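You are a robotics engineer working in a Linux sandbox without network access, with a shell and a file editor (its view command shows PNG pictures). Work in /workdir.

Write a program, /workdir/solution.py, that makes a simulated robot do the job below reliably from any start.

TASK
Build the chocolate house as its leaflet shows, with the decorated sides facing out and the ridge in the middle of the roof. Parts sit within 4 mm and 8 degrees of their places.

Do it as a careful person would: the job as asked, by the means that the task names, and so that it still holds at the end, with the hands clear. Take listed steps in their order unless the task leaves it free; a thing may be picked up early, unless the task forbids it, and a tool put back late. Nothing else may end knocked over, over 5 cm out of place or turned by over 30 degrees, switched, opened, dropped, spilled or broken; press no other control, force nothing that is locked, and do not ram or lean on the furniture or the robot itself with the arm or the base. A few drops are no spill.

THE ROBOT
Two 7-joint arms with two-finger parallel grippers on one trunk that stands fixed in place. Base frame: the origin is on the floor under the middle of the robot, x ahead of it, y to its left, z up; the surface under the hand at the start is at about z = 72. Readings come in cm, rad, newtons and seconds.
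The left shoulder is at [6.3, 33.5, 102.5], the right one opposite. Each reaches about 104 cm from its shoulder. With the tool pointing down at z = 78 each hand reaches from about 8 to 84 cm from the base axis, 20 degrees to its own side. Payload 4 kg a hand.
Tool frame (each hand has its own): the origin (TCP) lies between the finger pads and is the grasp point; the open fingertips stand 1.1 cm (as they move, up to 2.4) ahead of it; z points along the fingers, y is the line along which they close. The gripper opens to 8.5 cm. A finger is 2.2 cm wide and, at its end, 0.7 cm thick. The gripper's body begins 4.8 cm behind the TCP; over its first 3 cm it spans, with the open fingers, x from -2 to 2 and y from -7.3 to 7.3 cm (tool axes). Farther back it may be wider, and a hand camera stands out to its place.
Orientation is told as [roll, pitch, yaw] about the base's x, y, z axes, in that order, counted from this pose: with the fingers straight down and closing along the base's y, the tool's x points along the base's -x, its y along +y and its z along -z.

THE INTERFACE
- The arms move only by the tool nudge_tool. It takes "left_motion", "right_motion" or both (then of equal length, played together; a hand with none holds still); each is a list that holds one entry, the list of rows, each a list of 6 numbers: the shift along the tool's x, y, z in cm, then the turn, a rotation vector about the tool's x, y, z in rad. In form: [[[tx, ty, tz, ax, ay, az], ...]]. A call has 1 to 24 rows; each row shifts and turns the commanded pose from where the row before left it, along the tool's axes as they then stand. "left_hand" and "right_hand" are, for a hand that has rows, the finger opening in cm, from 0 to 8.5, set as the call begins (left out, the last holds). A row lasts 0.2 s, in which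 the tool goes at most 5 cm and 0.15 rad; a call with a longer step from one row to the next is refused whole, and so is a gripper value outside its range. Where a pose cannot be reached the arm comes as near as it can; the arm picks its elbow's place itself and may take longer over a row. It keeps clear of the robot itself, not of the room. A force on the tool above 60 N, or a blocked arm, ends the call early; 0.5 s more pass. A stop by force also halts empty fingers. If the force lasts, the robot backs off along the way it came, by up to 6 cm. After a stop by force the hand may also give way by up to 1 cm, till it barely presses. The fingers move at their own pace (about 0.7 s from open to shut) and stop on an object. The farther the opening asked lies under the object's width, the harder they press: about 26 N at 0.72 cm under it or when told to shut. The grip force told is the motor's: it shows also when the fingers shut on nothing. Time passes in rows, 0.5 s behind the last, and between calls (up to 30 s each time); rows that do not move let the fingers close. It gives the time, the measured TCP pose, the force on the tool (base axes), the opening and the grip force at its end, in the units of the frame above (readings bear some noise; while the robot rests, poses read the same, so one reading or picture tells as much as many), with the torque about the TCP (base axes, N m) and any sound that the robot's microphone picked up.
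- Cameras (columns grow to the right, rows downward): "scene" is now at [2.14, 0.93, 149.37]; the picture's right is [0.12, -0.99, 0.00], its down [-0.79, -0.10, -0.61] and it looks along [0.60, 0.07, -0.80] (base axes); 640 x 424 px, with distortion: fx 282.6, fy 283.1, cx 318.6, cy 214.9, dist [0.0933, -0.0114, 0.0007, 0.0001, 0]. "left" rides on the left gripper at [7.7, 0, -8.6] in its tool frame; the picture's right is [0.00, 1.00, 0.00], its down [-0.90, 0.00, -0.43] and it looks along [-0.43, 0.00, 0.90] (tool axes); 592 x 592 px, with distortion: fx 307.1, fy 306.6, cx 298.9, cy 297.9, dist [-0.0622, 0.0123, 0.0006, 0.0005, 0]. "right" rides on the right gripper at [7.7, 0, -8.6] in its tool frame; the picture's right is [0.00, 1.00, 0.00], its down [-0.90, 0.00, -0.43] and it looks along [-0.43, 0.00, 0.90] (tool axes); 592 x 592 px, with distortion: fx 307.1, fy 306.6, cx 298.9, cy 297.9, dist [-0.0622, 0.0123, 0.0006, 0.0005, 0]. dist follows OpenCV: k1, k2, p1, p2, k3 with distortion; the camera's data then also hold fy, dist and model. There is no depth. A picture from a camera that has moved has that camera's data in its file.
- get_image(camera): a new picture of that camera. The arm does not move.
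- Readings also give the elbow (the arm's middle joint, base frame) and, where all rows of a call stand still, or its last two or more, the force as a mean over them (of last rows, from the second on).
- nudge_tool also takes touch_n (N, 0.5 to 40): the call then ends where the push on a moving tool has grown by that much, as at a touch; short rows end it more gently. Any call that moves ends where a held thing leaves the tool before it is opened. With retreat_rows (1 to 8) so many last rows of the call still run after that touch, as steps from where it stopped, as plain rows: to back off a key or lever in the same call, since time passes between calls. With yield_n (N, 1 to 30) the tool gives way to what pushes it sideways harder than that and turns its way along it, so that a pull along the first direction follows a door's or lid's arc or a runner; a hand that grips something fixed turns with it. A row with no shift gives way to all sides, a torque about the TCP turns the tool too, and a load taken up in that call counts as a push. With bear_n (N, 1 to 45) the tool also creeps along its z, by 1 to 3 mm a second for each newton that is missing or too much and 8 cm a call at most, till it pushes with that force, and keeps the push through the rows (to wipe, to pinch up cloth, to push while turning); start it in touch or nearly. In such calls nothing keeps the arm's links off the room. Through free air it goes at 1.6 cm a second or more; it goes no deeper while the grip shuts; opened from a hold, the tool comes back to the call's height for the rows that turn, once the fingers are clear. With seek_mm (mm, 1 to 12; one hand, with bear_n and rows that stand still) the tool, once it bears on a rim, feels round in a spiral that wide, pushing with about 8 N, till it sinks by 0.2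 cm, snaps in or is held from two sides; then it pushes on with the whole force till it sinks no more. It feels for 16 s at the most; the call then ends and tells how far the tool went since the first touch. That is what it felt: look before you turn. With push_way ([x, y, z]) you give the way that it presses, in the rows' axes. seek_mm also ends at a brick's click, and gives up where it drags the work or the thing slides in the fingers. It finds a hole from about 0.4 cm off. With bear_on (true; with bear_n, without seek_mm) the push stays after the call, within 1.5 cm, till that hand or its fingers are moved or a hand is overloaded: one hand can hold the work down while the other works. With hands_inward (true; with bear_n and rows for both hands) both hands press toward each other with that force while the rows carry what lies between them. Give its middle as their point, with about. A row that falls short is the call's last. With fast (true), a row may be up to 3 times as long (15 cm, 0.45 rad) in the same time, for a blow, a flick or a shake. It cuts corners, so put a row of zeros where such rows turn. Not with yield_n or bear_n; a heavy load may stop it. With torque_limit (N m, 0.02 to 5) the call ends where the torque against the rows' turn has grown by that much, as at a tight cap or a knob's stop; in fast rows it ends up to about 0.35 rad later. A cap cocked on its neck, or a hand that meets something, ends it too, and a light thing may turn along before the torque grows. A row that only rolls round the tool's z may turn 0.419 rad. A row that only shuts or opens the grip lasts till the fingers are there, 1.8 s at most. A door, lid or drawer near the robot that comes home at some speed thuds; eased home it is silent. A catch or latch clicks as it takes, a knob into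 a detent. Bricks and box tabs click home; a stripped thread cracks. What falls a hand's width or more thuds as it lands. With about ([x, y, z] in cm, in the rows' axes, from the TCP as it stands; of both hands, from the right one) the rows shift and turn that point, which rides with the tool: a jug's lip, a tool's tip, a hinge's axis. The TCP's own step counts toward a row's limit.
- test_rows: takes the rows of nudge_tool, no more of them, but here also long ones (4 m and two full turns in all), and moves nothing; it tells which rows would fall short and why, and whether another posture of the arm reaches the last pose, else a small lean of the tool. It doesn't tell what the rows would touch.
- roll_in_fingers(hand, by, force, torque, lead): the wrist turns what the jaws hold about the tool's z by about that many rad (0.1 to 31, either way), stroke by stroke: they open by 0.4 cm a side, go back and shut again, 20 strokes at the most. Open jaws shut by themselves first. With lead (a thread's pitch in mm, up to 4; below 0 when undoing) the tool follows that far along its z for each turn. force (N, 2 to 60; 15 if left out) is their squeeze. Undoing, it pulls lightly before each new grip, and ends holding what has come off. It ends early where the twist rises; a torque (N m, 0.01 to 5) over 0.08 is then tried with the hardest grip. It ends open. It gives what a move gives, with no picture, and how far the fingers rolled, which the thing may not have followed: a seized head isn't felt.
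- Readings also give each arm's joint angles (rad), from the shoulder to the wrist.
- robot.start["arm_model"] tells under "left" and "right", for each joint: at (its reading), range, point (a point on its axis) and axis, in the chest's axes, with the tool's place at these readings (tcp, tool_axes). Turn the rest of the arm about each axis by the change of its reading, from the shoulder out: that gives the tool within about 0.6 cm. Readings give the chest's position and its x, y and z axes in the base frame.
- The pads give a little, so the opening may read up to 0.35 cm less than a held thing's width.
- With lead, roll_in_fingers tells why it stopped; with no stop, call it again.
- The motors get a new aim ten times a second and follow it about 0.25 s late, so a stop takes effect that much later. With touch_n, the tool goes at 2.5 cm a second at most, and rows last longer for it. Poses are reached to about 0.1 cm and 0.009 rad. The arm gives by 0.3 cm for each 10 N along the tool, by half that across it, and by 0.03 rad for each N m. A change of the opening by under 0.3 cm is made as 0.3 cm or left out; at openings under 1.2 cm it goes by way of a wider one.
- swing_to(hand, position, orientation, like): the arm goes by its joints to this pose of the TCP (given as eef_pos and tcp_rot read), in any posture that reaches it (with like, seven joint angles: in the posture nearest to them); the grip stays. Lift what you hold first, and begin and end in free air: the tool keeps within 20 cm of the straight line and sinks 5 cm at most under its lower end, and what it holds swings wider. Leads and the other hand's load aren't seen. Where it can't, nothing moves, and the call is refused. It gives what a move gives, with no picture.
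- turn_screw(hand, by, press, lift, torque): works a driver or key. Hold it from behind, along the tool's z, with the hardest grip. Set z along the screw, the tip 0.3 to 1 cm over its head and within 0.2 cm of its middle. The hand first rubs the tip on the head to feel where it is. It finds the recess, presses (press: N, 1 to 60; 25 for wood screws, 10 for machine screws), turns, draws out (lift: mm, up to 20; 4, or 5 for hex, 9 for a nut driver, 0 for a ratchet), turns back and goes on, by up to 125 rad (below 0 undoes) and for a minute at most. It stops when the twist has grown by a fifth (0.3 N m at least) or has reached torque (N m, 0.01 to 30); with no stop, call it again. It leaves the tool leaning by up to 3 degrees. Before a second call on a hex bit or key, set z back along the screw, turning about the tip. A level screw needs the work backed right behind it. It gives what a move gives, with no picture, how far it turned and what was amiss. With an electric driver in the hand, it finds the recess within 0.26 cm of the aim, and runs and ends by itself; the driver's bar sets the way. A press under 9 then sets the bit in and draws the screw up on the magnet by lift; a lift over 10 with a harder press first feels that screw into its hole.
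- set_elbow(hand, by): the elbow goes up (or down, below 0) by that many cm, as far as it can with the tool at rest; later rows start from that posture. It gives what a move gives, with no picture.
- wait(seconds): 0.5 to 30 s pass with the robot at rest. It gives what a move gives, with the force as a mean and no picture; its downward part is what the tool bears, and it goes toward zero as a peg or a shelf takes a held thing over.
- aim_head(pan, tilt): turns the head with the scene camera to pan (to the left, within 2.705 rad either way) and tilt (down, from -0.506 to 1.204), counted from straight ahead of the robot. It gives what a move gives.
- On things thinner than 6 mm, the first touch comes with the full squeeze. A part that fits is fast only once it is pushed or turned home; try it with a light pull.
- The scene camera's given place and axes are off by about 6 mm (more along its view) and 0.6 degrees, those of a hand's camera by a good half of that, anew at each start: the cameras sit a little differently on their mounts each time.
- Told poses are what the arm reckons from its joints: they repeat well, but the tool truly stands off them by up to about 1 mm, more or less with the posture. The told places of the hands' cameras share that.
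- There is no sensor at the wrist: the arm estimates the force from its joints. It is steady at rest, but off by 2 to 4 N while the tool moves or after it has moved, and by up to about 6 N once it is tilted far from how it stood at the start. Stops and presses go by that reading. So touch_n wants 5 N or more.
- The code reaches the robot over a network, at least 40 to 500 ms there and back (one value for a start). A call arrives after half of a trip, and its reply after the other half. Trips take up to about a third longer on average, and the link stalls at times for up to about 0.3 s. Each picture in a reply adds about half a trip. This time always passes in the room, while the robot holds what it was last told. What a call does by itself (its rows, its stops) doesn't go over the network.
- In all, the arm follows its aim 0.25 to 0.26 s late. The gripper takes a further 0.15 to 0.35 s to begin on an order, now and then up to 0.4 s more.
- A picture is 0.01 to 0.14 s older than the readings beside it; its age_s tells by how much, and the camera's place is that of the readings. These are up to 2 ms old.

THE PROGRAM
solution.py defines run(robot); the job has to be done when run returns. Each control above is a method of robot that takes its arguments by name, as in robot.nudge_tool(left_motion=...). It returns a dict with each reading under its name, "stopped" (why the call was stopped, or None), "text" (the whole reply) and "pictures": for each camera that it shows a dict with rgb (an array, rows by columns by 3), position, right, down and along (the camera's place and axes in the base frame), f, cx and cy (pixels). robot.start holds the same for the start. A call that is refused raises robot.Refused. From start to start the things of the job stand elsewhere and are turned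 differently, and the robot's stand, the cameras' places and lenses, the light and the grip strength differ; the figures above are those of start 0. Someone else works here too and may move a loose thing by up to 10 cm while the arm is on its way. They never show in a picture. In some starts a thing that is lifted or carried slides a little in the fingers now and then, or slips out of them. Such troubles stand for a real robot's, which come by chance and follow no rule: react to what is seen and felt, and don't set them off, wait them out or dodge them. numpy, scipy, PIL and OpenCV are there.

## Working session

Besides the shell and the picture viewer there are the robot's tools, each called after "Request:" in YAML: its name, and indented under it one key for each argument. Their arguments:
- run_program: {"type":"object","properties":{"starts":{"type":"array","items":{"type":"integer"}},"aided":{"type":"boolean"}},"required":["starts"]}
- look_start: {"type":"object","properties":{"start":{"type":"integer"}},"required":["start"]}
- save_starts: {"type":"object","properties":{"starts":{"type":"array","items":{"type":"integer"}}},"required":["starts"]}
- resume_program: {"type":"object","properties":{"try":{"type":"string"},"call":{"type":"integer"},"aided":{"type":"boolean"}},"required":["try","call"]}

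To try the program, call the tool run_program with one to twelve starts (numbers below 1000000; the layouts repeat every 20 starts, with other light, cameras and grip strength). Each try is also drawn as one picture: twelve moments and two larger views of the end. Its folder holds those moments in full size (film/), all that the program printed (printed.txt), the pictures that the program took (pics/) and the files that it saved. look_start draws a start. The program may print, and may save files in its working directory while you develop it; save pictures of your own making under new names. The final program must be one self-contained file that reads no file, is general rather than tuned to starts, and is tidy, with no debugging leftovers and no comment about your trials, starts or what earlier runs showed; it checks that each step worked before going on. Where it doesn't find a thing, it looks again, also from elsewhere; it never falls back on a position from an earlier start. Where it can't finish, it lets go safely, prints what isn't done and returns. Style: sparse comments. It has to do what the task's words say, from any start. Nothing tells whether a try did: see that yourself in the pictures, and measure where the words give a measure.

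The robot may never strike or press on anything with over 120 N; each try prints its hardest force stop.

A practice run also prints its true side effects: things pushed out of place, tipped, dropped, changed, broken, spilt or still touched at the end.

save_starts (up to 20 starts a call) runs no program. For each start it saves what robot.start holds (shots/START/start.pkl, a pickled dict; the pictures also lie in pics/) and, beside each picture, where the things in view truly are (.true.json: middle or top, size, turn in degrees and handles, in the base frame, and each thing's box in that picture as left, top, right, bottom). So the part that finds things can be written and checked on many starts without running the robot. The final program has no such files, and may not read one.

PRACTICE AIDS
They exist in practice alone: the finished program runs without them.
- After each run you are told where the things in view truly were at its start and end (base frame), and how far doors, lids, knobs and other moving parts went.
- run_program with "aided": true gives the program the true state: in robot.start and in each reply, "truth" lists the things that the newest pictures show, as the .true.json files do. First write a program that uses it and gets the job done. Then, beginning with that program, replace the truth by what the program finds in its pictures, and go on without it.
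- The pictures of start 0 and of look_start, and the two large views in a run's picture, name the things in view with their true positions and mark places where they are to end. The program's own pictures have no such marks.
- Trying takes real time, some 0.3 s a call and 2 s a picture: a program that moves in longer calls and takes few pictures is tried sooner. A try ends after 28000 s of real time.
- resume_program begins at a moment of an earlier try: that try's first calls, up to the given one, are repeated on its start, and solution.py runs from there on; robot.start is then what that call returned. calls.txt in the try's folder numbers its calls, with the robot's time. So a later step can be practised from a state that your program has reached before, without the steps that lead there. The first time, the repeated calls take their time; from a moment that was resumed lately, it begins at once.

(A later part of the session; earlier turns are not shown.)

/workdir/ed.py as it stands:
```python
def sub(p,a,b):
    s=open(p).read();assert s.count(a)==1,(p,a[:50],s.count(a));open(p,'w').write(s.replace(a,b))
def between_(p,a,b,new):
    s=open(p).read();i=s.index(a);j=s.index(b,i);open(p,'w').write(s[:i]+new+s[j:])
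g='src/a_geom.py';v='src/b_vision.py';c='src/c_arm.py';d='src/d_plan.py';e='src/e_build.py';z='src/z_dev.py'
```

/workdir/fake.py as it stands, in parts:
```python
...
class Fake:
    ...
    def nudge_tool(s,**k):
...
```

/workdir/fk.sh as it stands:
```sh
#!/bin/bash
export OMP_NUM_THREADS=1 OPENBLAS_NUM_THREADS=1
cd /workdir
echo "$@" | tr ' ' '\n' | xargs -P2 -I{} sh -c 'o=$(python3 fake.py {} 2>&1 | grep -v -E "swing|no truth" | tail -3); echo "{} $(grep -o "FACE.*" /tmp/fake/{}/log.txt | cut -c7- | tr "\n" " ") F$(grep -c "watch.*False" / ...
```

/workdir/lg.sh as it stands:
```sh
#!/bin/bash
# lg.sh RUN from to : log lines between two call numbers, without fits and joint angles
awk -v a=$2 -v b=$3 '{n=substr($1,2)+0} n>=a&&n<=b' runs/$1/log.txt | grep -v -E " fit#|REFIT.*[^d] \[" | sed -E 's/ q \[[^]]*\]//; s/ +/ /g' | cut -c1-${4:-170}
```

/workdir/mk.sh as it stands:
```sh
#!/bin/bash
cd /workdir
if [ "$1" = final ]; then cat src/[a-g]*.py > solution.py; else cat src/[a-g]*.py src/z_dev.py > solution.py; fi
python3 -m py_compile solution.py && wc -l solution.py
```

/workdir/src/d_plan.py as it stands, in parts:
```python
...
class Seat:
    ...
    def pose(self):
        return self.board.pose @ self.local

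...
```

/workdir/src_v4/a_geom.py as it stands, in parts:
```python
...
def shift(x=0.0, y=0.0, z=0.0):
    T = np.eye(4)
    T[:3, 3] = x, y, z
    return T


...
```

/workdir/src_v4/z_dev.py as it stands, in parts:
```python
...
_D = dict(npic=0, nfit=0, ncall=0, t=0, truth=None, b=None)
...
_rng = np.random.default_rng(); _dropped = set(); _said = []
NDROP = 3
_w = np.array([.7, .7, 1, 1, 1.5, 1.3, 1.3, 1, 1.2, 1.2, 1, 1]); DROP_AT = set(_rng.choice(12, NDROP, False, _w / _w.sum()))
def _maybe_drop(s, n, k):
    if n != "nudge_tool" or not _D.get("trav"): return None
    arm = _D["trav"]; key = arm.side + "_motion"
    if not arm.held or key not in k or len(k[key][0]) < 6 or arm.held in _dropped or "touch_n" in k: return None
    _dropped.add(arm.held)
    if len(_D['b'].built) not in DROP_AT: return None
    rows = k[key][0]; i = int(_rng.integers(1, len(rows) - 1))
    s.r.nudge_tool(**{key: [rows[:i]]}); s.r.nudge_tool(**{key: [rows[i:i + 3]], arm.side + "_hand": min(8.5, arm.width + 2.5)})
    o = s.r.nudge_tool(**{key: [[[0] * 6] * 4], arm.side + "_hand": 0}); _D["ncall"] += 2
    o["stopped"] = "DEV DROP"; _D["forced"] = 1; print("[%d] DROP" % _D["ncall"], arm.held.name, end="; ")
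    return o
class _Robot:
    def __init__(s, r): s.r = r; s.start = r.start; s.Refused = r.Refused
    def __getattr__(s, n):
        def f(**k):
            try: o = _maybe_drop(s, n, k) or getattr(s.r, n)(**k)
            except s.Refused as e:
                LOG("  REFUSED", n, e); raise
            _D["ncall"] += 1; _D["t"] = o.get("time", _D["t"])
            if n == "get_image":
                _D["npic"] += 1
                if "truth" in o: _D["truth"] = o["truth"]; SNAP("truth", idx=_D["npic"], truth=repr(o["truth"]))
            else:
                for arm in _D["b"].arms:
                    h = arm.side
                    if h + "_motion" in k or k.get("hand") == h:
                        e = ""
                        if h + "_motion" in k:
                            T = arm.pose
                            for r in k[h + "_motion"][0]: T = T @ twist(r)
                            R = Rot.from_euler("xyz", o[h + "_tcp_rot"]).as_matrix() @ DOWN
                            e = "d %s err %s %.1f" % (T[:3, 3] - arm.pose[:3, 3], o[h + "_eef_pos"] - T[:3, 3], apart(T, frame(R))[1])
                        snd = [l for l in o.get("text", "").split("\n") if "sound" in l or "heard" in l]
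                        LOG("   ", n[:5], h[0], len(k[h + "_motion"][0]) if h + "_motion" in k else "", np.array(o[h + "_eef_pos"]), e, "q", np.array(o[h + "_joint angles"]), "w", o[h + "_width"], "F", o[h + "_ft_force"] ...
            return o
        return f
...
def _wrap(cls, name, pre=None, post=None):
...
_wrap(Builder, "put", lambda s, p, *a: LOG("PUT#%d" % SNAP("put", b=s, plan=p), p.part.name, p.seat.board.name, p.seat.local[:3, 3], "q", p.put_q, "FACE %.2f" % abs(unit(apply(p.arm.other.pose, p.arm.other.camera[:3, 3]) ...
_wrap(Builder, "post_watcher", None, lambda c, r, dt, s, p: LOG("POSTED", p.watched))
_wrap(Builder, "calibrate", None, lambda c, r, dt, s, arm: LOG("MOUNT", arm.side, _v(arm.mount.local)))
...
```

View /workdir/v/a.png

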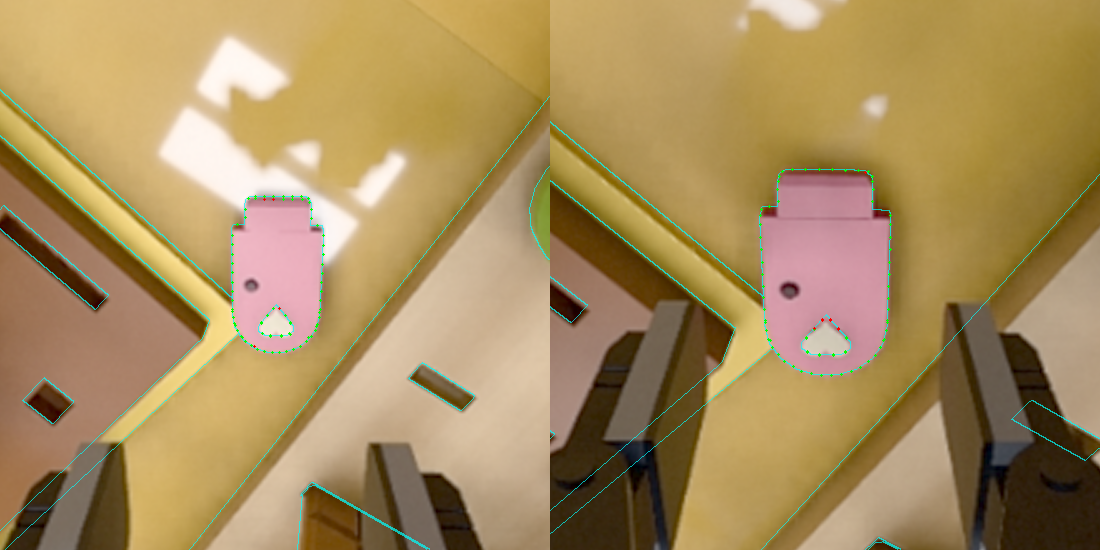

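```bash
cd /workdir && cat > e1.py <<'EOF'
from ed import *
between_(z,'def _maybe_drop','class _Robot','''MODES = ["hover", "hover", "early"]; MISPLACE = [0.9] * int(NDROP and _rng.random() < .4)
def _maybe_drop(s, n, k):
    b = _D["b"]; arm = next((a for a in b.arms if a.held and a.side + "_motion" in k), None) if n == "nudge_tool" else None
    if not arm or len(b.built) not in DROP_AT: return None
    key = arm.side + "_motion"; rows = k[key][0]; mode = _D.setdefault(("mode", len(b.built)), _rng.choice(MODES))
    if mode == "travel" and (not _D.get("trav") or len(rows) < 6 or "touch_n" in k): return None
    if mode == "hover" and (k.get("touch_n") != 9 or len(rows) < 4): return None
    if mode == "early" and len(rows) < 3: return None
    DROP_AT.discard(len(b.built)); i = int(_rng.integers(1, len(rows)))
    s.r.nudge_tool(**{key: [rows[:i]]}); s.r.nudge_tool(**{key: [rows[i:i + 1 + 2 * (mode == "travel")]], arm.side + "_hand": min(8.5, arm.width + 1.4)})
    if mode != "travel":
        s.r.nudge_tool(**{key: [[list(arm.pose[2, :3] * 1.5) + [0, 0, 0]] * 3]}); _D["ncall"] += 1
    o = s.r.nudge_tool(**{key: [[[0] * 6] * 4], arm.side + "_hand": 0}); _D["ncall"] += 2
    o["stopped"] = "DEV DROP"; _D["forced"] = 1; print("[%d] DROP" % _D["ncall"], mode, arm.held.name, end="; ")
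    return o
def _misplace(s, p):
    if p.part.name == "ridge" and MISPLACE: p.seat.local = p.seat.local @ shift(y=MISPLACE.pop()); print("MISPLACE", end="; ")
''')
sub(z,'_wrap(Builder, "post_watcher"','_wrap(Builder, "put", _misplace)\n_wrap(Builder, "post_watcher"')
EOF
python3 e1.py && sed -i 's/^NDROP = 3/NDROP = 0/' src/z_dev.py && ./mk.sh && ./fk.sh 15 7; sed -i 's/^NDROP = 0/NDROP = 3/' src/z_dev.py; ./mk.sh
```

```text
1955 solution.py
7 .87 .87 .62 .62 .89 .92 .55 .88 .46 .25 .46 .67  F0 DEV built 12 calls 367 pics 134 sim 0s real 47s cpu 47s
15 .56 .70 .88 .64 .19 .50 .79 .63 .64 .89 .52 .24  F1 DEV built 12 calls 365 pics 134 sim 0s real 54s cpu 54s
1955 solution.py
```

Request:
run_program:
  starts: [56,57,58,59,60,61,62,63]
  aided: true

```text
start 56: the program ran to its end; ended at 1279 s after 523 calls; force stops 0; side effects: none; picture: runs/017_start56/film.png
truly, at the start (base frame, cm): chocolate house base middle [54.0, -13.7, 72.8], turned 89.0 degrees; chocolate gable middle [65.0, -37.4, 78.0], turned -88.0 degrees; chocolate gable middle [58.0, -37.6, 78.0], turned -88.0 degrees; chocolate wall middle [51.0, -37.9, 75.6], turned -88.0 degrees; chocolate wall middle [44.0, -38.1, 75.6], turned -88.0 degrees; chocolate door middle [46.7, 8.6, 75.3], turned -95.0 degrees; chocolate tree middle [39.6, 8.9, 76.4], turned -95.0 degrees; chocolate tree middle [36.6, 16.9, 76.4], turned -95.0 degrees; chocolate fence middle [47.4, 16.6, 74.7], turned -95.0 degrees; chocolate fence middle [42.2, 17.1, 74.7], turned -95.0 degrees; chocolate roof slab middle [59.7, 12.3, 76.2], turned -95.0 degrees; chocolate roof slab middle [53.3, 12.9, 76.2], turned -95.0 degrees; chocolate ridge middle [38.4, -4.9, 74.2], turned 5.0 degrees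; roof holder middle [48.5, 13.3, 72.8], turned -95.0 degrees; wall holder middle [54.5, -37.7, 72.8], turned -88.0 degrees; chocolate house leaflet middle [81.6, 11.9, 85.3], turned -96.0 degrees
truly, at the end (base frame, cm): chocolate house base middle [54.0, -13.7, 72.8], turned 89.0 degrees; chocolate gable middle [56.7, -13.8, 78.0], turned 89.0 degrees; chocolate gable middle [47.3, -13.7, 78.0], turned -91.0 degrees; chocolate wall middle [52.0, -9.5, 75.6], turned 180.0 degrees; chocolate wall middle [52.0, -17.9, 75.6], turned -1.0 degrees; chocolate door middle [57.8, -13.7, 75.3], turned 89.0 degrees; chocolate tree middle [56.5, -21.9, 76.4], turned 180.0 degrees; chocolate tree middle [56.7, -5.6, 76.4], turned -1.0 degrees; chocolate fence middle [60.8, -19.0, 74.7], turned 89.0 degrees; chocolate fence middle [60.9, -8.6, 74.7], turned 89.0 degrees; chocolate roof slab middle [52.0, -11.1, 80.7], turned 179.0 degrees; chocolate roof slab middle [52.0, -16.3, 80.7], turned -1.0 degrees; chocolate ridge middle [52.0, -13.7, 84.8], turned -91.0 degrees; wide stock bag middle [47.0, 46.0, 76.0], turned 86.0 degrees; tub lid middle [42.0, 70.5, 77.4], turned 127.0 degrees; green tea sachet middle [45.5, 61.9, 72.3], turned 111.0 degrees
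[34] calibrate: the pictures of the right hand disagree
...[128] DROP early gable; [296] DROP hover ridge; [349] DROP early tree; [441] put: the tree does not go in
DEV built 12 calls 523 pics 190 sim 1279s real 1734s cpu 351s

start 57: the program ran to its end; ended at 1119 s after 418 calls; force stops 0; side effects: none; picture: runs/017_start57/film.png
truly, at the start (base frame, cm): chocolate house base middle [50.7, -2.7, 72.8], turned -99.0 degrees; chocolate gable middle [63.1, -29.3, 78.0], turned -98.0 degrees; chocolate gable middle [56.2, -28.3, 78.0], turned -98.0 degrees; chocolate wall middle [49.2, -27.3, 75.6], turned -98.0 degrees; chocolate wall middle [42.3, -26.3, 75.6], turned -98.0 degrees; chocolate door middle [42.5, 20.5, 75.3], turned -109.0 degrees; chocolate tree middle [35.7, 22.4, 76.4], turned -109.0 degrees; chocolate tree middle [34.7, 30.9, 76.4], turned -109.0 degrees; chocolate fence middle [45.1, 28.1, 74.7], turned -109.0 degrees; chocolate fence middle [40.2, 29.8, 74.7], turned -109.0 degrees; chocolate roof slab middle [56.0, 20.9, 76.2], turned -109.0 degrees; chocolate roof slab middle [49.9, 23.0, 76.2], turned -109.0 degrees; chocolate ridge middle [34.1, 0.5, 74.2], turned 3.0 degrees; wall holder middle [52.7, -27.8, 72.8], turned -98.0 degrees; roof holder middle [45.4, 24.6, 72.8], turned -109.0 degrees; chocolate house leaflet middle [76.4, 22.0, 85.3], turned -81.0 degrees
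truly, at the end (base frame, cm): chocolate house base middle [50.7, -2.8, 72.8], turned -99.0 degrees; chocolate gable middle [48.0, -2.4, 78.0], turned -99.0 degrees; chocolate wall middle [52.0, -7.3, 75.6], turned -9.0 degrees; chocolate door middle [46.9, -2.2, 75.3], turned -99.0 degrees; chocolate tree middle [46.8, -10.5, 76.4], turned 171.0 degrees; chocolate tree middle [49.4, 5.7, 76.4], turned -9.0 degrees; chocolate fence middle [45.1, 28.0, 74.7], turned -109.0 degrees; chocolate fence middle [40.2, 29.7, 74.7], turned -109.0 degrees; chocolate roof slab middle [53.1, -0.6, 80.7], turned 171.0 degrees; chocolate roof slab middle [52.3, -5.7, 80.7], turned -9.0 degrees; chocolate ridge middle [52.6, -3.2, 84.8], turned 81.0 degrees; wide stock bag middle [42.0, 56.0, 76.0], turned 86.0 degrees; roof holder middle [45.4, 24.5, 72.8], turned -109.0 degrees; green tea sachet middle [40.5, 71.9, 72.3], turned 111.0 degrees; wall holder middle [52.7, -27.8, 72.8], turned -98.0 degrees; tub lid middle [37.0, 80.5, 77.4], turned 127.0 degrees
[45] DROP early wall; [274] DROP hover ridge; [379] DROP early fence; [415] find: the fence is not to be found
Not finished: the fence is not to be found. Not in place: fence, fence.
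DEV built 10 calls 418 pics 148 sim 1119s real 1554s cpu 391s

start 58: the program ran to its end; ended at 1113 s after 476 calls; force stops 0; side effects: none; picture: runs/017_start58/film.png
truly, at the start (base frame, cm): chocolate house base middle [48.8, 0.1, 72.8], turned -77.0 degrees; chocolate gable middle [59.6, -29.3, 78.0], turned -95.0 degrees; chocolate gable middle [52.6, -28.7, 78.0], turned -95.0 degrees; chocolate wall middle [45.6, -28.1, 75.6], turned -95.0 degrees; chocolate wall middle [38.7, -27.5, 75.6], turned -95.0 degrees; chocolate door middle [43.0, 20.1, 75.3], turned -95.0 degrees; chocolate tree middle [35.8, 20.4, 76.4], turned -95.0 degrees; chocolate tree middle [32.9, 28.4, 76.4], turned -95.0 degrees; chocolate fence middle [43.7, 28.1, 74.7], turned -95.0 degrees; chocolate fence middle [38.5, 28.5, 74.7], turned -95.0 degrees; chocolate roof slab middle [56.0, 23.7, 76.2], turned -95.0 degrees; chocolate roof slab middle [49.5, 24.3, 76.2], turned -95.0 degrees; chocolate ridge middle [32.0, -4.8, 74.2], turned -1.0 degrees; wall holder middle [49.1, -28.4, 72.8], turned -95.0 degrees; roof holder middle [44.8, 24.7, 72.8], turned -95.0 degrees; chocolate house leaflet middle [77.8, 21.5, 85.3], turned -82.0 degrees
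truly, at the end (base frame, cm): chocolate house base middle [48.8, 0.1, 72.8], turned -77.0 degrees; chocolate gable middle [55.3, 1.6, 78.0], turned 103.0 degrees; chocolate gable middle [46.1, -0.5, 78.0], turned -77.0 degrees; chocolate wall middle [49.8, 4.7, 75.6], turned -167.0 degrees; chocolate door middle [45.0, -0.7, 75.3], turned -77.0 degrees; chocolate tree middle [48.1, -8.5, 76.4], turned -167.0 degrees; chocolate tree middle [44.4, 7.5, 76.4], turned -165.0 degrees; chocolate fence middle [43.2, -6.5, 74.7], turned 103.0 degrees; chocolate fence middle [40.9, 3.6, 74.7], turned -77.0 degrees; chocolate roof slab middle [50.2, 3.1, 80.7], turned -167.0 degrees; chocolate roof slab middle [51.4, -1.9, 80.7], turned 13.0 degrees; chocolate ridge middle [50.6, 0.5, 84.8], turned -77.0 degrees; wide stock bag middle [42.0, 56.0, 76.0], turned 86.0 degrees; wall holder middle [49.0, -28.4, 72.8], turned -95.0 degrees; roof holder middle [44.8, 24.7, 72.8], turned -95.0 degrees; green tea sachet middle [40.5, 71.9, 72.3], turned 111.0 degrees
[177] DROP early roof slab; [260] slid ridge [ 0.   -0.03  0.4 ] [-0.1 -0.3  0.1]
[287] DROP hover tree; [373] slid fence [-0.04 -0.02  0.44] [-0.  -0.1  0. ]
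[419] DROP hover fence; DEV built 12 calls 476 pics 162 sim 1113s real 1543s cpu 309s

start 59: the program ran to its end; ended at 1309 s after 538 calls; force stops 0; side effects: none; picture: runs/017_start59/film.png
truly, at the start (base frame, cm): chocolate house base middle [48.2, -8.2, 72.8], turned -99.0 degrees; chocolate gable middle [64.1, -30.3, 78.0], turned -79.0 degrees; chocolate gable middle [57.2, -31.6, 78.0], turned -79.0 degrees; chocolate wall middle [50.3, -32.9, 75.6], turned -79.0 degrees; chocolate wall middle [43.4, -34.3, 75.6], turned -79.0 degrees; chocolate door middle [44.6, 16.2, 75.3], turned -95.0 degrees; chocolate tree middle [37.5, 16.3, 76.4], turned -95.0 degrees; chocolate tree middle [34.4, 24.3, 76.4], turned -95.0 degrees; chocolate fence middle [45.2, 24.1, 74.7], turned -95.0 degrees; chocolate fence middle [40.1, 24.6, 74.7], turned -95.0 degrees; chocolate roof slab middle [57.6, 19.9, 76.2], turned -95.0 degrees; chocolate roof slab middle [51.1, 20.4, 76.2], turned -95.0 degrees; chocolate ridge middle [32.2, -12.0, 74.2], turned -13.0 degrees; wall holder middle [53.8, -32.3, 72.8], turned -79.0 degrees; roof holder middle [46.4, 20.8, 72.8], turned -95.0 degrees; chocolate house leaflet middle [78.6, 13.3, 85.3], turned -81.0 degrees
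truly, at the end (base frame, cm): chocolate house base middle [48.2, -8.2, 72.8], turned -99.0 degrees; chocolate gable middle [45.5, -7.8, 78.0], turned -99.0 degrees; chocolate gable middle [54.8, -9.2, 78.0], turned 81.0 degrees; chocolate wall middle [49.6, -12.6, 75.6], turned -9.0 degrees; chocolate door middle [44.4, -7.6, 75.3], turned -100.0 degrees; chocolate tree middle [44.4, -15.9, 76.4], turned -99.0 degrees; chocolate tree middle [46.9, 0.3, 76.4], turned -9.0 degrees; chocolate fence middle [42.2, -2.0, 74.7], turned 81.0 degrees; chocolate fence middle [40.6, -12.2, 74.7], turned -99.0 degrees; chocolate roof slab middle [50.7, -6.0, 80.7], turned 171.0 degrees; chocolate roof slab middle [49.9, -11.1, 80.7], turned -9.0 degrees; chocolate ridge middle [50.4, -8.5, 84.8], turned 81.0 degrees; wide stock bag middle [42.0, 51.0, 76.0], turned 86.0 degrees; green tea sachet middle [40.6, 66.9, 72.3], turned 111.0 degrees; tub lid middle [37.1, 75.5, 77.4], turned 127.0 degrees; wall holder middle [53.7, -32.3, 72.8], turned -79.0 degrees
[101] DROP hover gable; [151] slid gable [ 0.36 -0.01  0.23] [-0.  -4.1 -0. ]
[208] DROP hover door; [293] DROP early roof slab; [348] slid roof slab [ 0.34 -0.06 -0.07] [-0.1 -1.4  0. ]
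[434] slid tree [0.05 0.02 0.48] [ 0.   1.9 -0. ]
[484] travel: the fence slipped out of the fingers
DEV built 12 calls 538 pics 178 sim 1309s real 1756s cpu 348s

start 60: the program ran to its end; ended at 1841 s after 787 calls; force stops 0; side effects: none; picture: runs/017_start60/film.png
truly, at the start (base frame, cm): chocolate house base middle [65.6, 6.3, 72.8], turned -97.0 degrees; chocolate gable middle [73.9, -19.4, 78.0], turned -97.0 degrees; chocolate gable middle [66.9, -18.6, 78.0], turned -97.0 degrees; chocolate wall middle [60.0, -17.8, 75.6], turned -97.0 degrees; chocolate wall middle [53.0, -17.0, 75.6], turned -97.0 degrees; chocolate door middle [61.0, 29.2, 75.3], turned -67.0 degrees; chocolate tree middle [54.6, 26.0, 76.4], turned -67.0 degrees; chocolate tree middle [48.2, 31.6, 76.4], turned -67.0 degrees; chocolate fence middle [57.9, 36.5, 74.7], turned -67.0 degrees; chocolate fence middle [53.1, 34.5, 74.7], turned -67.0 degrees; chocolate roof slab middle [70.7, 38.5, 76.2], turned -67.0 degrees; chocolate roof slab middle [64.8, 36.0, 76.2], turned -67.0 degrees; chocolate ridge middle [47.8, 6.3, 74.2], turned 14.0 degrees; wall holder middle [63.4, -18.2, 72.8], turned -97.0 degrees; roof holder middle [60.4, 34.1, 72.8], turned -67.0 degrees
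truly, at the end (base frame, cm): chocolate house base middle [65.6, 6.2, 72.8], turned -97.0 degrees; chocolate gable middle [72.2, 5.3, 78.0], turned 83.0 degrees; chocolate gable middle [62.9, 6.6, 78.0], turned -97.0 degrees; chocolate wall middle [67.0, 1.8, 75.6], turned -7.0 degrees; chocolate door middle [61.8, 6.8, 75.3], turned -97.0 degrees; chocolate tree middle [61.9, -1.6, 76.4], turned -8.0 degrees; chocolate tree middle [64.1, 14.7, 76.4], turned -7.0 degrees; chocolate fence middle [59.5, 12.3, 74.7], turned -97.0 degrees; chocolate fence middle [58.1, 2.0, 74.7], turned 82.0 degrees; chocolate roof slab middle [67.9, 8.5, 80.7], turned 172.0 degrees; chocolate roof slab middle [67.2, 3.4, 80.7], turned -8.0 degrees; chocolate ridge middle [67.6, 5.9, 84.8], turned -98.0 degrees; wide stock bag middle [57.0, 66.0, 76.0], turned 86.0 degrees; roof holder middle [60.4, 34.1, 72.8], turned -67.0 degrees
[100] DROP hover gable; [133] take: the gable is not where it was
MISPLACE; [328] check_seated: the ridge does not sit right
[404] DROP hover tree; [502] put: the tree does not go in
..[705] DROP hover fence; DEV built 12 calls 787 pics 291 sim 1841s real 2667s cpu 658s

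start 61: the program ran to its end; ended at 1166 s after 485 calls; force stops 0; side effects: none; picture: runs/017_start61/film.png
truly, at the start (base frame, cm): chocolate house base middle [49.7, 3.3, 72.8], turned -96.0 degrees; chocolate gable middle [59.3, -20.2, 78.0], turned -90.0 degrees; chocolate gable middle [52.3, -20.2, 78.0], turned -90.0 degrees; chocolate wall middle [45.3, -20.1, 75.6], turned -90.0 degrees; chocolate wall middle [38.3, -20.1, 75.6], turned -90.0 degrees; chocolate door middle [42.1, 24.8, 75.3], turned -104.0 degrees; chocolate tree middle [35.1, 26.2, 76.4], turned -104.0 degrees; chocolate tree middle [33.5, 34.6, 76.4], turned -104.0 degrees; chocolate fence middle [44.1, 32.5, 74.7], turned -104.0 degrees; chocolate fence middle [39.1, 33.8, 74.7], turned -104.0 degrees; chocolate roof slab middle [55.6, 26.3, 76.2], turned -104.0 degrees; chocolate roof slab middle [49.3, 27.9, 76.2], turned -104.0 degrees; chocolate ridge middle [32.5, 4.2, 74.2], turned 4.0 degrees; roof holder middle [44.7, 29.1, 72.8], turned -104.0 degrees; wall holder middle [48.8, -20.2, 72.8], turned -90.0 degrees; chocolate house leaflet middle [77.9, 23.7, 85.3], turned -99.0 degrees
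truly, at the end (base frame, cm): chocolate house base middle [49.7, 3.3, 72.8], turned -96.0 degrees; chocolate gable middle [56.4, 2.6, 78.0], turned 84.0 degrees; chocolate gable middle [47.0, 3.5, 78.0], turned -96.0 degrees; chocolate wall middle [51.2, -1.1, 75.6], turned -6.0 degrees; chocolate door middle [45.9, 3.7, 75.3], turned -96.0 degrees; chocolate tree middle [46.3, -4.6, 76.4], turned 175.0 degrees; chocolate tree middle [47.9, 11.7, 76.4], turned -5.0 degrees; chocolate fence middle [42.3, -1.3, 74.7], turned 85.0 degrees; chocolate fence middle [43.3, 9.1, 74.7], turned 84.0 degrees; chocolate roof slab middle [52.0, 5.6, 80.7], turned 175.0 degrees; chocolate roof slab middle [51.5, 0.5, 80.7], turned 175.0 degrees; chocolate ridge middle [51.5, 3.1, 84.8], turned 85.0 degrees; wide stock bag middle [42.0, 61.0, 76.0], turned 86.0 degrees; roof holder middle [44.7, 29.1, 72.8], turned -105.0 degrees; green tea sachet middle [40.5, 76.9, 72.3], turned 111.0 degrees; wall holder middle [48.8, -20.2, 72.8], turned -90.0 degrees
[187] DROP hover roof slab; [247] DROP hover roof slab; .MISPLACE; [297] check_seated: the ridge does not sit right
[426] DROP early fence; [454] slid fence [0.02 0.   0.01] [-0. 12. -0.]
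[454] put: the fence has slid in the fingers
DEV built 12 calls 485 pics 171 sim 1166s real 1653s cpu 358s

start 62: the program ran to its end; ended at 642 s after 206 calls; force stops 0; side effects: none; picture: runs/017_start62/film.png
truly, at the start (base frame, cm): chocolate house base middle [49.0, 3.7, 72.8], turned 108.0 degrees; chocolate gable middle [58.7, -22.2, 78.0], turned -92.0 degrees; chocolate gable middle [51.7, -22.0, 78.0], turned -92.0 degrees; chocolate wall middle [44.7, -21.8, 75.6], turned -92.0 degrees; chocolate wall middle [37.7, -21.6, 75.6], turned -92.0 degrees; chocolate door middle [43.6, 24.1, 75.3], turned -92.0 degrees; chocolate tree middle [36.5, 24.0, 76.4], turned -92.0 degrees; chocolate tree middle [33.0, 31.8, 76.4], turned -92.0 degrees; chocolate fence middle [43.9, 32.1, 74.7], turned -92.0 degrees; chocolate fence middle [38.7, 32.3, 74.7], turned -92.0 degrees; chocolate roof slab middle [56.4, 28.6, 76.2], turned -92.0 degrees; chocolate roof slab middle [49.9, 28.8, 76.2], turned -92.0 degrees; chocolate ridge middle [30.8, -14.6, 74.2], turned 176.0 degrees; roof holder middle [45.2, 28.9, 72.8], turned -92.0 degrees; chocolate house leaflet middle [74.3, 30.3, 85.3], turned -92.0 degrees; wall holder middle [48.2, -21.9, 72.8], turned -92.0 degrees
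truly, at the end (base frame, cm): chocolate house base middle [49.0, 3.7, 72.8], turned 108.0 degrees; chocolate gable middle [51.5, 4.5, 78.0], turned 108.0 degrees; chocolate gable middle [42.6, 1.6, 78.0], turned -72.0 degrees; chocolate wall middle [48.5, -1.0, 75.6], turned 18.0 degrees; chocolate wall middle [45.8, 7.0, 75.6], turned -162.0 degrees; chocolate door middle [55.0, 2.3, 74.0], turned -154.0 degrees; chocolate tree middle [36.5, 24.0, 76.4], turned -92.0 degrees; chocolate tree middle [33.0, 31.8, 76.4], turned -92.0 degrees; chocolate fence middle [43.9, 32.1, 74.7], turned -92.0 degrees; chocolate fence middle [38.7, 32.3, 74.7], turned -92.0 degrees; chocolate roof slab middle [56.4, 28.6, 76.2], turned -92.0 degrees; chocolate roof slab middle [49.9, 28.8, 76.2], turned -92.0 degrees; chocolate ridge middle [30.8, -14.6, 74.2], turned 176.0 degrees; wide stock bag middle [42.0, 61.0, 76.0], turned 86.0 degrees; roof holder middle [45.2, 28.9, 72.8], turned -92.0 degrees; wall holder middle [48.2, -21.9, 72.8], turned -92.0 degrees
[170] DROP hover door; [195] advance: there is no grip for the door
..........Not finished: there is no grip for the door. Not in place: door, roof slab, roof slab, ridge, tree, tree, fence, fence.
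DEV built 4 calls 206 pics 72 sim 642s real 1285s cpu 440s

start 63: the program ran to its end; ended at 471 s after 142 calls; force stops 0; side effects: none; picture: runs/017_start63/film.png
truly, at the start (base frame, cm): chocolate house base middle [48.9, -4.9, 72.8], turned -90.0 degrees; chocolate gable middle [62.0, -36.4, 78.0], turned -102.0 degrees; chocolate gable middle [55.1, -35.0, 78.0], turned -102.0 degrees; chocolate wall middle [48.3, -33.5, 75.6], turned -102.0 degrees; chocolate wall middle [41.4, -32.1, 75.6], turned -102.0 degrees; chocolate door middle [41.8, 12.9, 75.3], turned -99.0 degrees; chocolate tree middle [34.7, 13.6, 76.4], turned -99.0 degrees; chocolate tree middle [32.2, 21.8, 76.4], turned -99.0 degrees; chocolate fence middle [43.0, 20.8, 74.7], turned -99.0 degrees; chocolate fence middle [37.8, 21.6, 74.7], turned -99.0 degrees; chocolate roof slab middle [55.0, 15.8, 76.2], turned -99.0 degrees; chocolate roof slab middle [48.6, 16.8, 76.2], turned -99.0 degrees; chocolate ridge middle [32.8, -7.6, 74.2], turned -151.0 degrees; chocolate house leaflet middle [72.2, 19.1, 85.3], turned -87.0 degrees; roof holder middle [43.9, 17.5, 72.8], turned -99.0 degrees; wall holder middle [51.7, -34.2, 72.8], turned -102.0 degrees
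truly, at the end (base frame, cm): chocolate house base middle [48.9, -4.9, 72.8], turned -90.0 degrees; chocolate gable middle [62.0, -36.4, 78.0], turned -102.0 degrees; chocolate gable middle [55.2, -35.0, 78.0], turned -102.0 degrees; chocolate wall middle [50.8, 0.0, 76.5], turned -179.0 degrees; chocolate wall middle [50.9, -9.1, 75.6], turned 0.0 degrees; chocolate door middle [41.8, 12.9, 75.3], turned -99.0 degrees; chocolate tree middle [34.7, 13.6, 76.4], turned -99.0 degrees; chocolate tree middle [32.2, 21.8, 76.4], turned -99.0 degrees; chocolate fence middle [43.0, 20.8, 74.7], turned -99.0 degrees; chocolate fence middle [37.8, 21.6, 74.7], turned -99.0 degrees; chocolate roof slab middle [55.0, 15.8, 76.2], turned -99.0 degrees; chocolate roof slab middle [48.6, 16.8, 76.2], turned -99.0 degrees; chocolate ridge middle [32.8, -7.6, 74.2], turned -151.0 degrees; wide stock bag middle [42.0, 51.0, 76.0], turned 86.0 degrees; green tea sachet middle [40.5, 66.9, 72.3], turned 111.0 degrees; wall holder middle [51.7, -34.2, 72.8], turned -102.0 degrees
[46] DROP early wall; [99] DROP hover wall; .[138] find: the wall is not to be found
Not finished: the wall is not to be found. Not in place: wall, gable, gable, door, roof slab, roof slab, ridge, tree, tree, fence, fence.
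DEV built 1 calls 142 pics 42 sim 471s real 732s cpu 213s
```

```bash
cd /workdir && awk '{n=substr($1,2)+0} n>=20&&n<=70' runs/017_start56/log.txt | grep -E "nudge|swing|TROUBLE|MOUNT|LOCATE|fit#" | grep -v -E "fit#.*\| base \[.* -?0\.? +\] \[ ?-?0\. +-?0\. " | sed -E 's/ d \[[^]]*\]//; s/ +/ /g' | cut -c1-150 | head -70
```

```text
[20 55s] nudge l 10 [50.23 -8.74 91.27] err [ 0. -0.03 0.03] 0.5 q [ 0.51 0.62 -0.39 1.58 0.4 0.62 -0.3 ] w 8.53 F [0.1, 1.0, 0.2] 
[21 55s] fit#43 [7] 0.96 base 799/820 | base [ 0.11 0.2 -0.35] [ 0.4 0. -0.1]
[21 55s] fit#44 [7] 0.96 base 817/845 | base [ 0.11 0.2 -0.34] [ 0.4 -0. -0.1]
[21 55s] fit#45 [7] 0.96 base 806/831 | base [ 0. -0. -0.01] [ 0.1 0.1 -0. ]
[22 60s] nudge l 12 [50.18 -8.7 91.2 ] err [-0.05 0.01 -0.04] 0.1 q [ 0.34 0.7 -0.7 1.56 0.71 0.73 0.77] w 8.53 F [-0.7, 0.2, 1.7] 
[23 62s] swing l [50.2 -8.67 91.24] q [ 0.69 0.59 -0.11 1.57 0.11 0.61 1.23] w 8.53 F [1.3, 0.2, 0.2] 
[24 62s] fit#48 [8] 0.91 base 646/699 | base [ 0.24 -0.13 -0.37] [ 0. -0.1 0. ]
[24 62s] fit#49 [8] 0.91 base 646/699 | base [ 0.24 -0.13 -0.37] [ 0. -0.1 0. ]
[24 62s] fit#50 [8] 0.91 base 646/699 | base [ 0. -0. -0.01] [-0. 0. 0.]
[25 64s] nudge l 1 [50.2 -8.69 91.24] err [ 0. -0.02 0. ] 0.0 q [ 0.69 0.59 -0.11 1.57 0.11 0.61 1.23] w 8.53 F [1.5, 0.0, 0.4] 
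[26 69s] nudge l 21 [ 37.15 48.03 104.44] err [ 0.07 0.13 -0.29] 0.4 q [ 0.07 0.1 0.59 1.77 -0.07 1.28 0.08] w 8.53 F [0.0, -0.8, -0.1] 
[26 69s] MOUNT left [-0.1 0.04 -0.35] [-0. -0.1 0. ]
[27 74s] nudge r 17 [ 47.45 -16.3 91.32] err [0.07 0.04 0.09] 0.3 q [-0.25 0.4 -0.81 2.08 0.72 0.49 0.63] w 8.53 F [0.4, -0.2, 1.0] 
[28 76s] swing r [ 47.38 -16.31 91.21] q [ 0.29 0.29 -0.11 2.1 0.1 0.38 1.22] w 8.53 F [-1.8, -0.7, -0.6] 
[29 76s] LOCATE#53 5.0s base 0.54 [ 54.12 -14.05 72.83] [-1. 0.02 -0. ] TRUE off [ 0.12 -0.35 0.03] yaw 89.0/89 tilt 0/0
[29 76s] fit#60 [9] 0.61 base 549/888 | base [-0.04 -0.03 -0.14] [-0.7 -0.2 0.3]
[29 76s] fit#61 [9] 0.92 base 793/856 | base [0.3 0.62 0.89] [-0.1 0.3 -0. ]
[29 76s] fit#62 [9] 0.95 base 823/855 | base [0. 0.01 0.02] [ 0. 0. -0.]
[30 82s] nudge r 10 [ 47.41 -16.37 91.26] err [ 0.03 -0.03 0.03] 0.2 q [ 0.55 0.28 0.21 2.12 -0.2 0.37 0.2 ] w 8.53 F [-0.3, 0.6, 0.4] 
[31 82s] fit#65 [10] 0.59 base 571/960 | base [-0.02 0.08 0.24] [0.1 0.3 0.1]
[31 82s] fit#66 [10] 0.93 base 905/962 | base [ 0.09 -0.11 1.06] [0.7 0.1 0.2]
[31 82s] fit#67 [10] 0.96 base 930/962 | base [ 0. -0.01 0.01] [ 0.1 0. -0. ]
[32 87s] nudge r 12 [ 47.35 -16.34 91.19] err [-0.03 -0. -0.04] 0.3 q [ 0.85 0.31 0.59 2.12 -0.5 0.43 -0.81] w 8.53 F [1.2, 0.0, -0.2] 
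[33 89s] swing r [ 47.44 -16.3 91.24] q [ 0.38 0.28 -0. 2.1 -0.01 0.38 -1.29] w 8.53 F [0.8, 2.2, 0.1] 
[34 89s] fit#70 [11] 0.64 base 618/964 | base [-0.06 -0.07 0.5 ] [ 0.2 0.2 -0.1]
[34 89s] fit#71 [11] 0.53 base 519/964 | base [ 0.44 -0.33 0.48] [-0.5 0.3 -0.2]
[34 89s] fit#72 [11] 0.59 base 577/964 | base [-0.12 0.13 0.32] [ 0. 0.7 -0.3]
[34 89s] LOCATE#73 4.3s base 0.56 [ 54.25 -13.12 72.83] [-1. 0.01 -0. ] TRUE off [0.25 0.58 0.03] yaw 89.0/89 tilt 0/0
[34 89s] TROUBLE in calibrate the pictures of the right hand disagree
[35 97s] nudge r 20 [ 47.12 -16.41 91.32] err [-0.03 -0.02 0.08] 0.3 q [-0.18 0.36 -0.71 2.1 0.63 0.45 0.71] w 8.53 F [-1.3, -1.1, -1.6] 
[36 100s] swing r [ 47.16 -16.37 91.3 ] q [ 0.29 0.28 -0.11 2.11 0.09 0.38 1.24] w 8.53 F [-0.7, -1.2, 1.5] 
[37 100s] LOCATE#81 3.4s base 0.54 [ 54.13 -14.07 72.83] [-1. 0.02 0. ] TRUE off [ 0.13 -0.37 0.03] yaw 89.0/89 tilt 0/0
[37 100s] fit#86 [12] 0.61 base 561/910 | base [-0.04 -0.03 -0.12] [-0.5 -0.2 0.2]
[37 100s] fit#87 [12] 0.91 base 787/855 | base [0.3 0.65 0.9 ] [-0.1 0.3 -0.1]
[37 100s] fit#88 [12] 0.94 base 813/854 | base [0. 0.02 0.04] [ 0.1 -0.1 0.1]
[38 106s] nudge r 10 [ 47.18 -16.43 91.13] err [ 0.03 -0.04 -0.11] 0.5 q [ 0.55 0.28 0.22 2.12 -0.21 0.37 0.21] w 8.53 F [0.0, 0.6, 2.4] 
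[39 106s] fit#91 [13] 0.60 base 586/961 | base [0. 0.06 0.27] [0. 0.3 0.1]
[39 106s] fit#92 [13] 0.93 base 900/963 | base [ 0.1 -0.13 1.07] [0.7 0.1 0.2]
[39 106s] fit#93 [13] 0.96 base 933/963 | base [ 0. -0.01 0.01] [ 0.1 -0. -0. ]
[40 110s] nudge r 12 [ 47.14 -16.31 91.32] err [-0.01 0.08 0.08] 0.4 q [ 0.86 0.3 0.6 2.13 -0.48 0.41 -0.83] w 8.53 F [0.6, 0.0, 1.6] 
[41 112s] swing r [ 47.15 -16.39 91.21] q [ 0.38 0.28 0.01 2.11 -0.03 0.37 -1.26] w 8.53 F [-1.0, -0.7, 1.3] 
[42 112s] fit#96 [14] 0.54 base 523/964 | base [-0.1 -0.02 0.09] [-0. -0.1 -0. ]
[42 112s] fit#97 [14] 0.59 base 574/964 | base [ 0.51 -0.46 0.21] [-1.2 -0. -0. ]
[42 112s] fit#98 [14] 0.61 base 595/964 | base [ 0.01 0.01 -0.04] [-0.7 0. -0. ]
[42 112s] LOCATE#99 3.7s base 0.53 [ 54.29 -13.14 72.83] [-1. 0.02 0. ] TRUE off [0.29 0.56 0.03] yaw 89.0/89 tilt 0/0
[42 112s] TROUBLE in calibrate the pictures of the right hand disagree
[43 116s] nudge r 1 [ 47.17 -16.37 91.23] err [0.02 0.02 0.02] 0.0 q [ 0.38 0.28 0.01 2.11 -0.03 0.37 -1.26] w 8.53 F [-1.4, -1.6, 2.2] 
[44 119s] nudge r 10 [ 36.86 -47.88 104.82] err [-0.24 -0.04 0.09] 0.7 q [-0.3 0.08 0.17 1.77 -0.02 1.28 0.02] w 8.53 F [-1.6, -1.7, 1.1] 
[46 120s] fit#106 [15] 0.89 older 348/378 slab 90/115 slab 159/159 door 91/110 fence 100/115 fence 84/109 | holder [ 0. 0. -0.] [-0. -0. -0.]
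[46 120s] fit#107 [15] 0.95 older 260/274 wall 181/200 wall 177/187 gable 253/261 gable 259/261 | holder [-0. -0. 0.] [0. 0. 0.]
[46 120s] fit#108 [15] 0.73 aflet 111/145 | eaflet [ 0. -0.04 0. ] [ 0. -0. -0.1]
[46 120s] fit#109 [15] 0.97 ridge 245/245 | spot [0. 0. 0.] [ 0. 0. -0.1]
[47 126s] nudge r 17 [ 48.6 -16.03 91.05] err [-0.18 0.17 -0.19] 0.5 q [ 0.09 0.34 -0.35 2.06 0.3 0.41 1.03] w 8.53 F [1.2, 0.1, 0.7] 
[48 126s] LOCATE#112 4.9s base 0.56 [ 54.05 -14.09 72.83] [-1. 0.02 0. ] TRUE off [ 0.05 -0.39 0.03] yaw 89.0/89 tilt 0/0
[48 126s] fit#116 [16] 0.61 base 593/957 | base [-0.02 -0.05 -0.18] [-0.2 -0. 0.4]
[48 126s] fit#117 [16] 0.88 base 826/930 | base [0.34 0.6 0.89] [-0.1 0.3 0.1]
[48 126s] fit#118 [16] 0.91 base 843/915 | base [-0. 0.02 0.04] [ 0.1 -0.2 0.1]
[49 132s] nudge r 10 [ 48.73 -16.22 91.22] err [-0.05 -0.02 -0.02] 0.2 q [ 0.36 0.3 -0. 2.07 -0.02 0.38 0.03] w 8.53 F [0.1, 0.1, -1.3] 
[50 132s] fit#121 [17] 0.60 base 576/959 | base [0.03 0.05 0.19] [0.7 0.1 0.1]
[50 132s] fit#122 [17] 0.58 base 586/1007 | base [ 0.33 -0.47 -0.06] [ 0.2 0.5 -0. ]
[50 132s] fit#123 [17] 0.66 base 669/1007 | base [ 0.01 -0.03 -0.05] [ 0.4 0.4 -0.1]
[50 132s] LOCATE#124 7.3s base 0.64 [ 53.92 -13.41 72.83] [-1. 0.01 0. ] TRUE off [-0.08 0.29 0.03] yaw 89.0/89 tilt 0/0
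[51 139s] nudge r 11 [ 48.77 -16.2 91.2 ] err [-0.01 0. -0.04] 0.3 q [ 0.65 0.31 0.36 2.08 -0.31 0.41 -1. ] w 8.53 F [-0.7, -0.6, 0.6] 
[52 139s] fit#133 [18] 0.95 base 926/964 | base [-0.35 0.18 1.1 ] [ 0.4 -0.4 0.3]
[52 139s] fit#134 [18] 0.57 base 542/938 | base [ 0.34 -0.25 -0.06] [-0.4 -0.3 0.3]
[52 139s] fit#135 [18] 0.60 base 584/964 | base [0. 0. 0.01] [-0.1 0.1 0. ]
[52 139s] TROUBLE in calibrate the pictures of the right hand disagree
[53 144s] nudge r 20 [ 47.25 -16.51 91.26] err [ 0.03 -0.06 0.02] 0.4 q [ 0.07 0.3 -0.37 2.11 0.32 0.38 1.02] w 8.53 F [0.8, -2.0, 1.9] 
[54 144s] LOCATE#138 3.3s base 0.50 [ 54.11 -14.04 72.83] [-1. 0.02 -0. ] TRUE off [ 0.11 -0.34 0.03] yaw 89.0/89 tilt 0/0
[54 144s] fit#144 [19] 0.60 base 526/874 | base [-0.04 -0.04 -0.16] [-0.6 -0.3 0.2]
```

```bash
cd /workdir && grep -E "LOCATE" runs/017_start57/log.txt | tail -12 | sed -E 's/ +/ /g'| cut -c1-150;  grep -E "LOCATE" runs/017_start63/log.txt | tail -12 | sed -E 's/ +/ /g'| cut -c1-150; ./lg.sh 017_start62 190 206 | grep -v nudge | head -20
```

```text
[387 900s] LOCATE#879 12.4s fence 0.65 [34.42 44.19 76.81] [ 0.66 0.71 -0.25] TRUE off [-5.78 14.49 2.11] yaw -109.0/148 tilt 0/139
[389 912s] LOCATE#891 1.9s fence 0.46 [40.5 43.77 75.24] [-0.11 -0.58 -0.81] TRUE off [ 0.3 14.07 0.54] yaw -109.0/178 tilt 0/55
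[391 919s] LOCATE#903 13.8s fence 0.41 [53.81 48.87 75.14] [-0.61 -0.42 0.67] TRUE off [ 8.71 20.87 0.44] yaw -109.0/-120 tilt 0/103
[393 936s] LOCATE#915 34.0s fence 0.40 [54.31 48.07 74.71] [-0.17 -0.67 0.73] TRUE off [ 9.21 20.07 0.01] yaw -109.0/-103 tilt 0/90
[397 961s] LOCATE#927 18.1s fence 0.53 [53.65 47.08 73.99] [-0.74 0.14 -0.66] TRUE off [ 8.55 19.08 -0.71] yaw -109.0/-96 tilt 0/138
[399 981s] LOCATE#939 5.6s fence 0.53 [55.24 48.17 75.31] [-0.99 0.11 -0.03] TRUE off [10.14 20.17 0.61] yaw -109.0/84 tilt 0/6
[403 993s] LOCATE#950 52.3s fence 0.63 [36.17 43.56 76.49] [ 0.45 0.86 -0.23] TRUE off [-4.03 13.86 1.79] yaw -109.0/-21 tilt 0/29
[405 1028s] LOCATE#962 3.3s fence 0.62 [37.16 43. 78.57] [ 0.27 -0.96 0.11] TRUE off [-3.04 13.3 3.87] yaw -109.0/13 tilt 0/157
[408 1038s] LOCATE#974 6.6s fence 0.46 [40.69 44.76 75.22] [-0.64 0.3 0.71] TRUE off [ 0.49 15.06 0.52] yaw -109.0/160 tilt 0/92
[411 1049s] LOCATE#986 26.0s fence 0.45 [40.87 45.09 75.59] [-0.66 0.37 0.65] TRUE off [ 0.67 15.39 0.89] yaw -109.0/169 tilt 0/99
[413 1071s] LOCATE#998 24.8s fence 0.49 [49.83 45.02 77.05] [ 0.51 -0.52 -0.69] TRUE off [ 4.73 17.02 2.35] yaw -109.0/21 tilt 0/128
[415 1094s] LOCATE#1010 23.8s fence 0.41 [49.22 45.86 75.72] [ 0.62 -0.25 -0.75] TRUE off [ 4.12 17.86 1.02] yaw -109.0/2 tilt 0/102
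[107 246s] LOCATE#194 21.5s wall 0.87 [53.05 14.75 76.36] [ 0.74 -0.11 0.66] TRUE off [ 2.25 14.75 -0.14] yaw -179.0/80 tilt 0/138
[109 259s] LOCATE#206 1.8s wall 0.70 [50.04 -1.18 74.44] [-0.05 -1. -0.06] TRUE off [-0.76 -1.18 -2.06] yaw -179.0/177 tilt 0/6
[111 267s] LOCATE#213 6.5s wall 0.86 [50.69 -0.12 76.35] [-0. -1. -0.] TRUE off [-0.11 -0.12 -0.15] yaw -179.0/180 tilt 0/1
[113 278s] LOCATE#222 13.8s wall 0.00 [50.69 -0.12 76.35] [-0. -1. -0.] TRUE off [-0.11 -0.12 -0.15] yaw -179.0/180 tilt 0/1
[116 291s] LOCATE#225 32.4s wall 0.00 [50.77 -0.17 76. ] [ 0.01 -1. 0. ] TRUE off [-0.03 -0.17 -0.5 ] yaw -179.0/-179 tilt 0/0
[118 312s] LOCATE#229 30.0s wall 0.00 [50.77 -0.17 76. ] [ 0.01 -1. 0. ] TRUE off [-0.03 -0.17 -0.5 ] yaw -179.0/-179 tilt 0/0
[124 340s] LOCATE#232 93.0s wall 0.72 [51.94 13.53 80.06] [-0.98 0.19 -0.01] TRUE off [ 1.14 13.53 3.56] yaw -179.0/-101 tilt 0/176
[126 374s] LOCATE#244 6.5s wall 0.00 [51.94 13.53 80.06] [-0.98 0.19 -0.01] TRUE off [ 1.14 13.53 3.56] yaw -179.0/-101 tilt 0/176
[129 387s] LOCATE#247 30.9s wall 0.81 [50.72 -0.06 76.41] [ 0.01 -1. 0. ] TRUE off [-0.08 -0.06 -0.09] yaw -179.0/-180 tilt 0/0
[132 409s] LOCATE#254 9.0s wall 0.00 [50.72 -0.06 76.41] [ 0.01 -1. 0. ] TRUE off [-0.08 -0.06 -0.09] yaw -179.0/-180 tilt 0/0
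[135 421s] LOCATE#257 42.3s wall 0.00 [50.77 -0.17 76. ] [ 0.01 -1. 0. ] TRUE off [-0.03 -0.17 -0.5 ] yaw -179.0/-179 tilt 0/0
[138 447s] LOCATE#260 34.1s wall 0.00 [50.77 -0.17 76. ] [ 0.01 -1. 0. ] TRUE off [-0.03 -0.17 -0.5 ] yaw -179.0/-179 tilt 0/0
[193 501s] REVIEW
[195 502s] CHOOSE#462 70.5s
[195 502s] TROUBLE in advance there is no grip for the door
[195 502s] CHOOSE#463 46.4s
[195 502s] TROUBLE in advance there is no grip for the door
[195 502s] CHOOSE#464 51.6s
[195 502s] TROUBLE in advance there is no grip for the door
[195 502s] REVIEW
[197 534s] CHOOSE#471 69.3s
[197 534s] TROUBLE in advance there is no grip for the door
[197 534s] CHOOSE#472 54.2s
[197 534s] TROUBLE in advance there is no grip for the door
[197 534s] CHOOSE#473 36.5s
[197 534s] TROUBLE in advance there is no grip for the door
[197 534s] REVIEW
[199 566s] CHOOSE#480 35.9s
[199 566s] TROUBLE in advance there is no grip for the door
[199 566s] CHOOSE#481 42.7s
[199 566s] TROUBLE in advance there is no grip for the door
[199 566s] CHOOSE#482 42.9s
```

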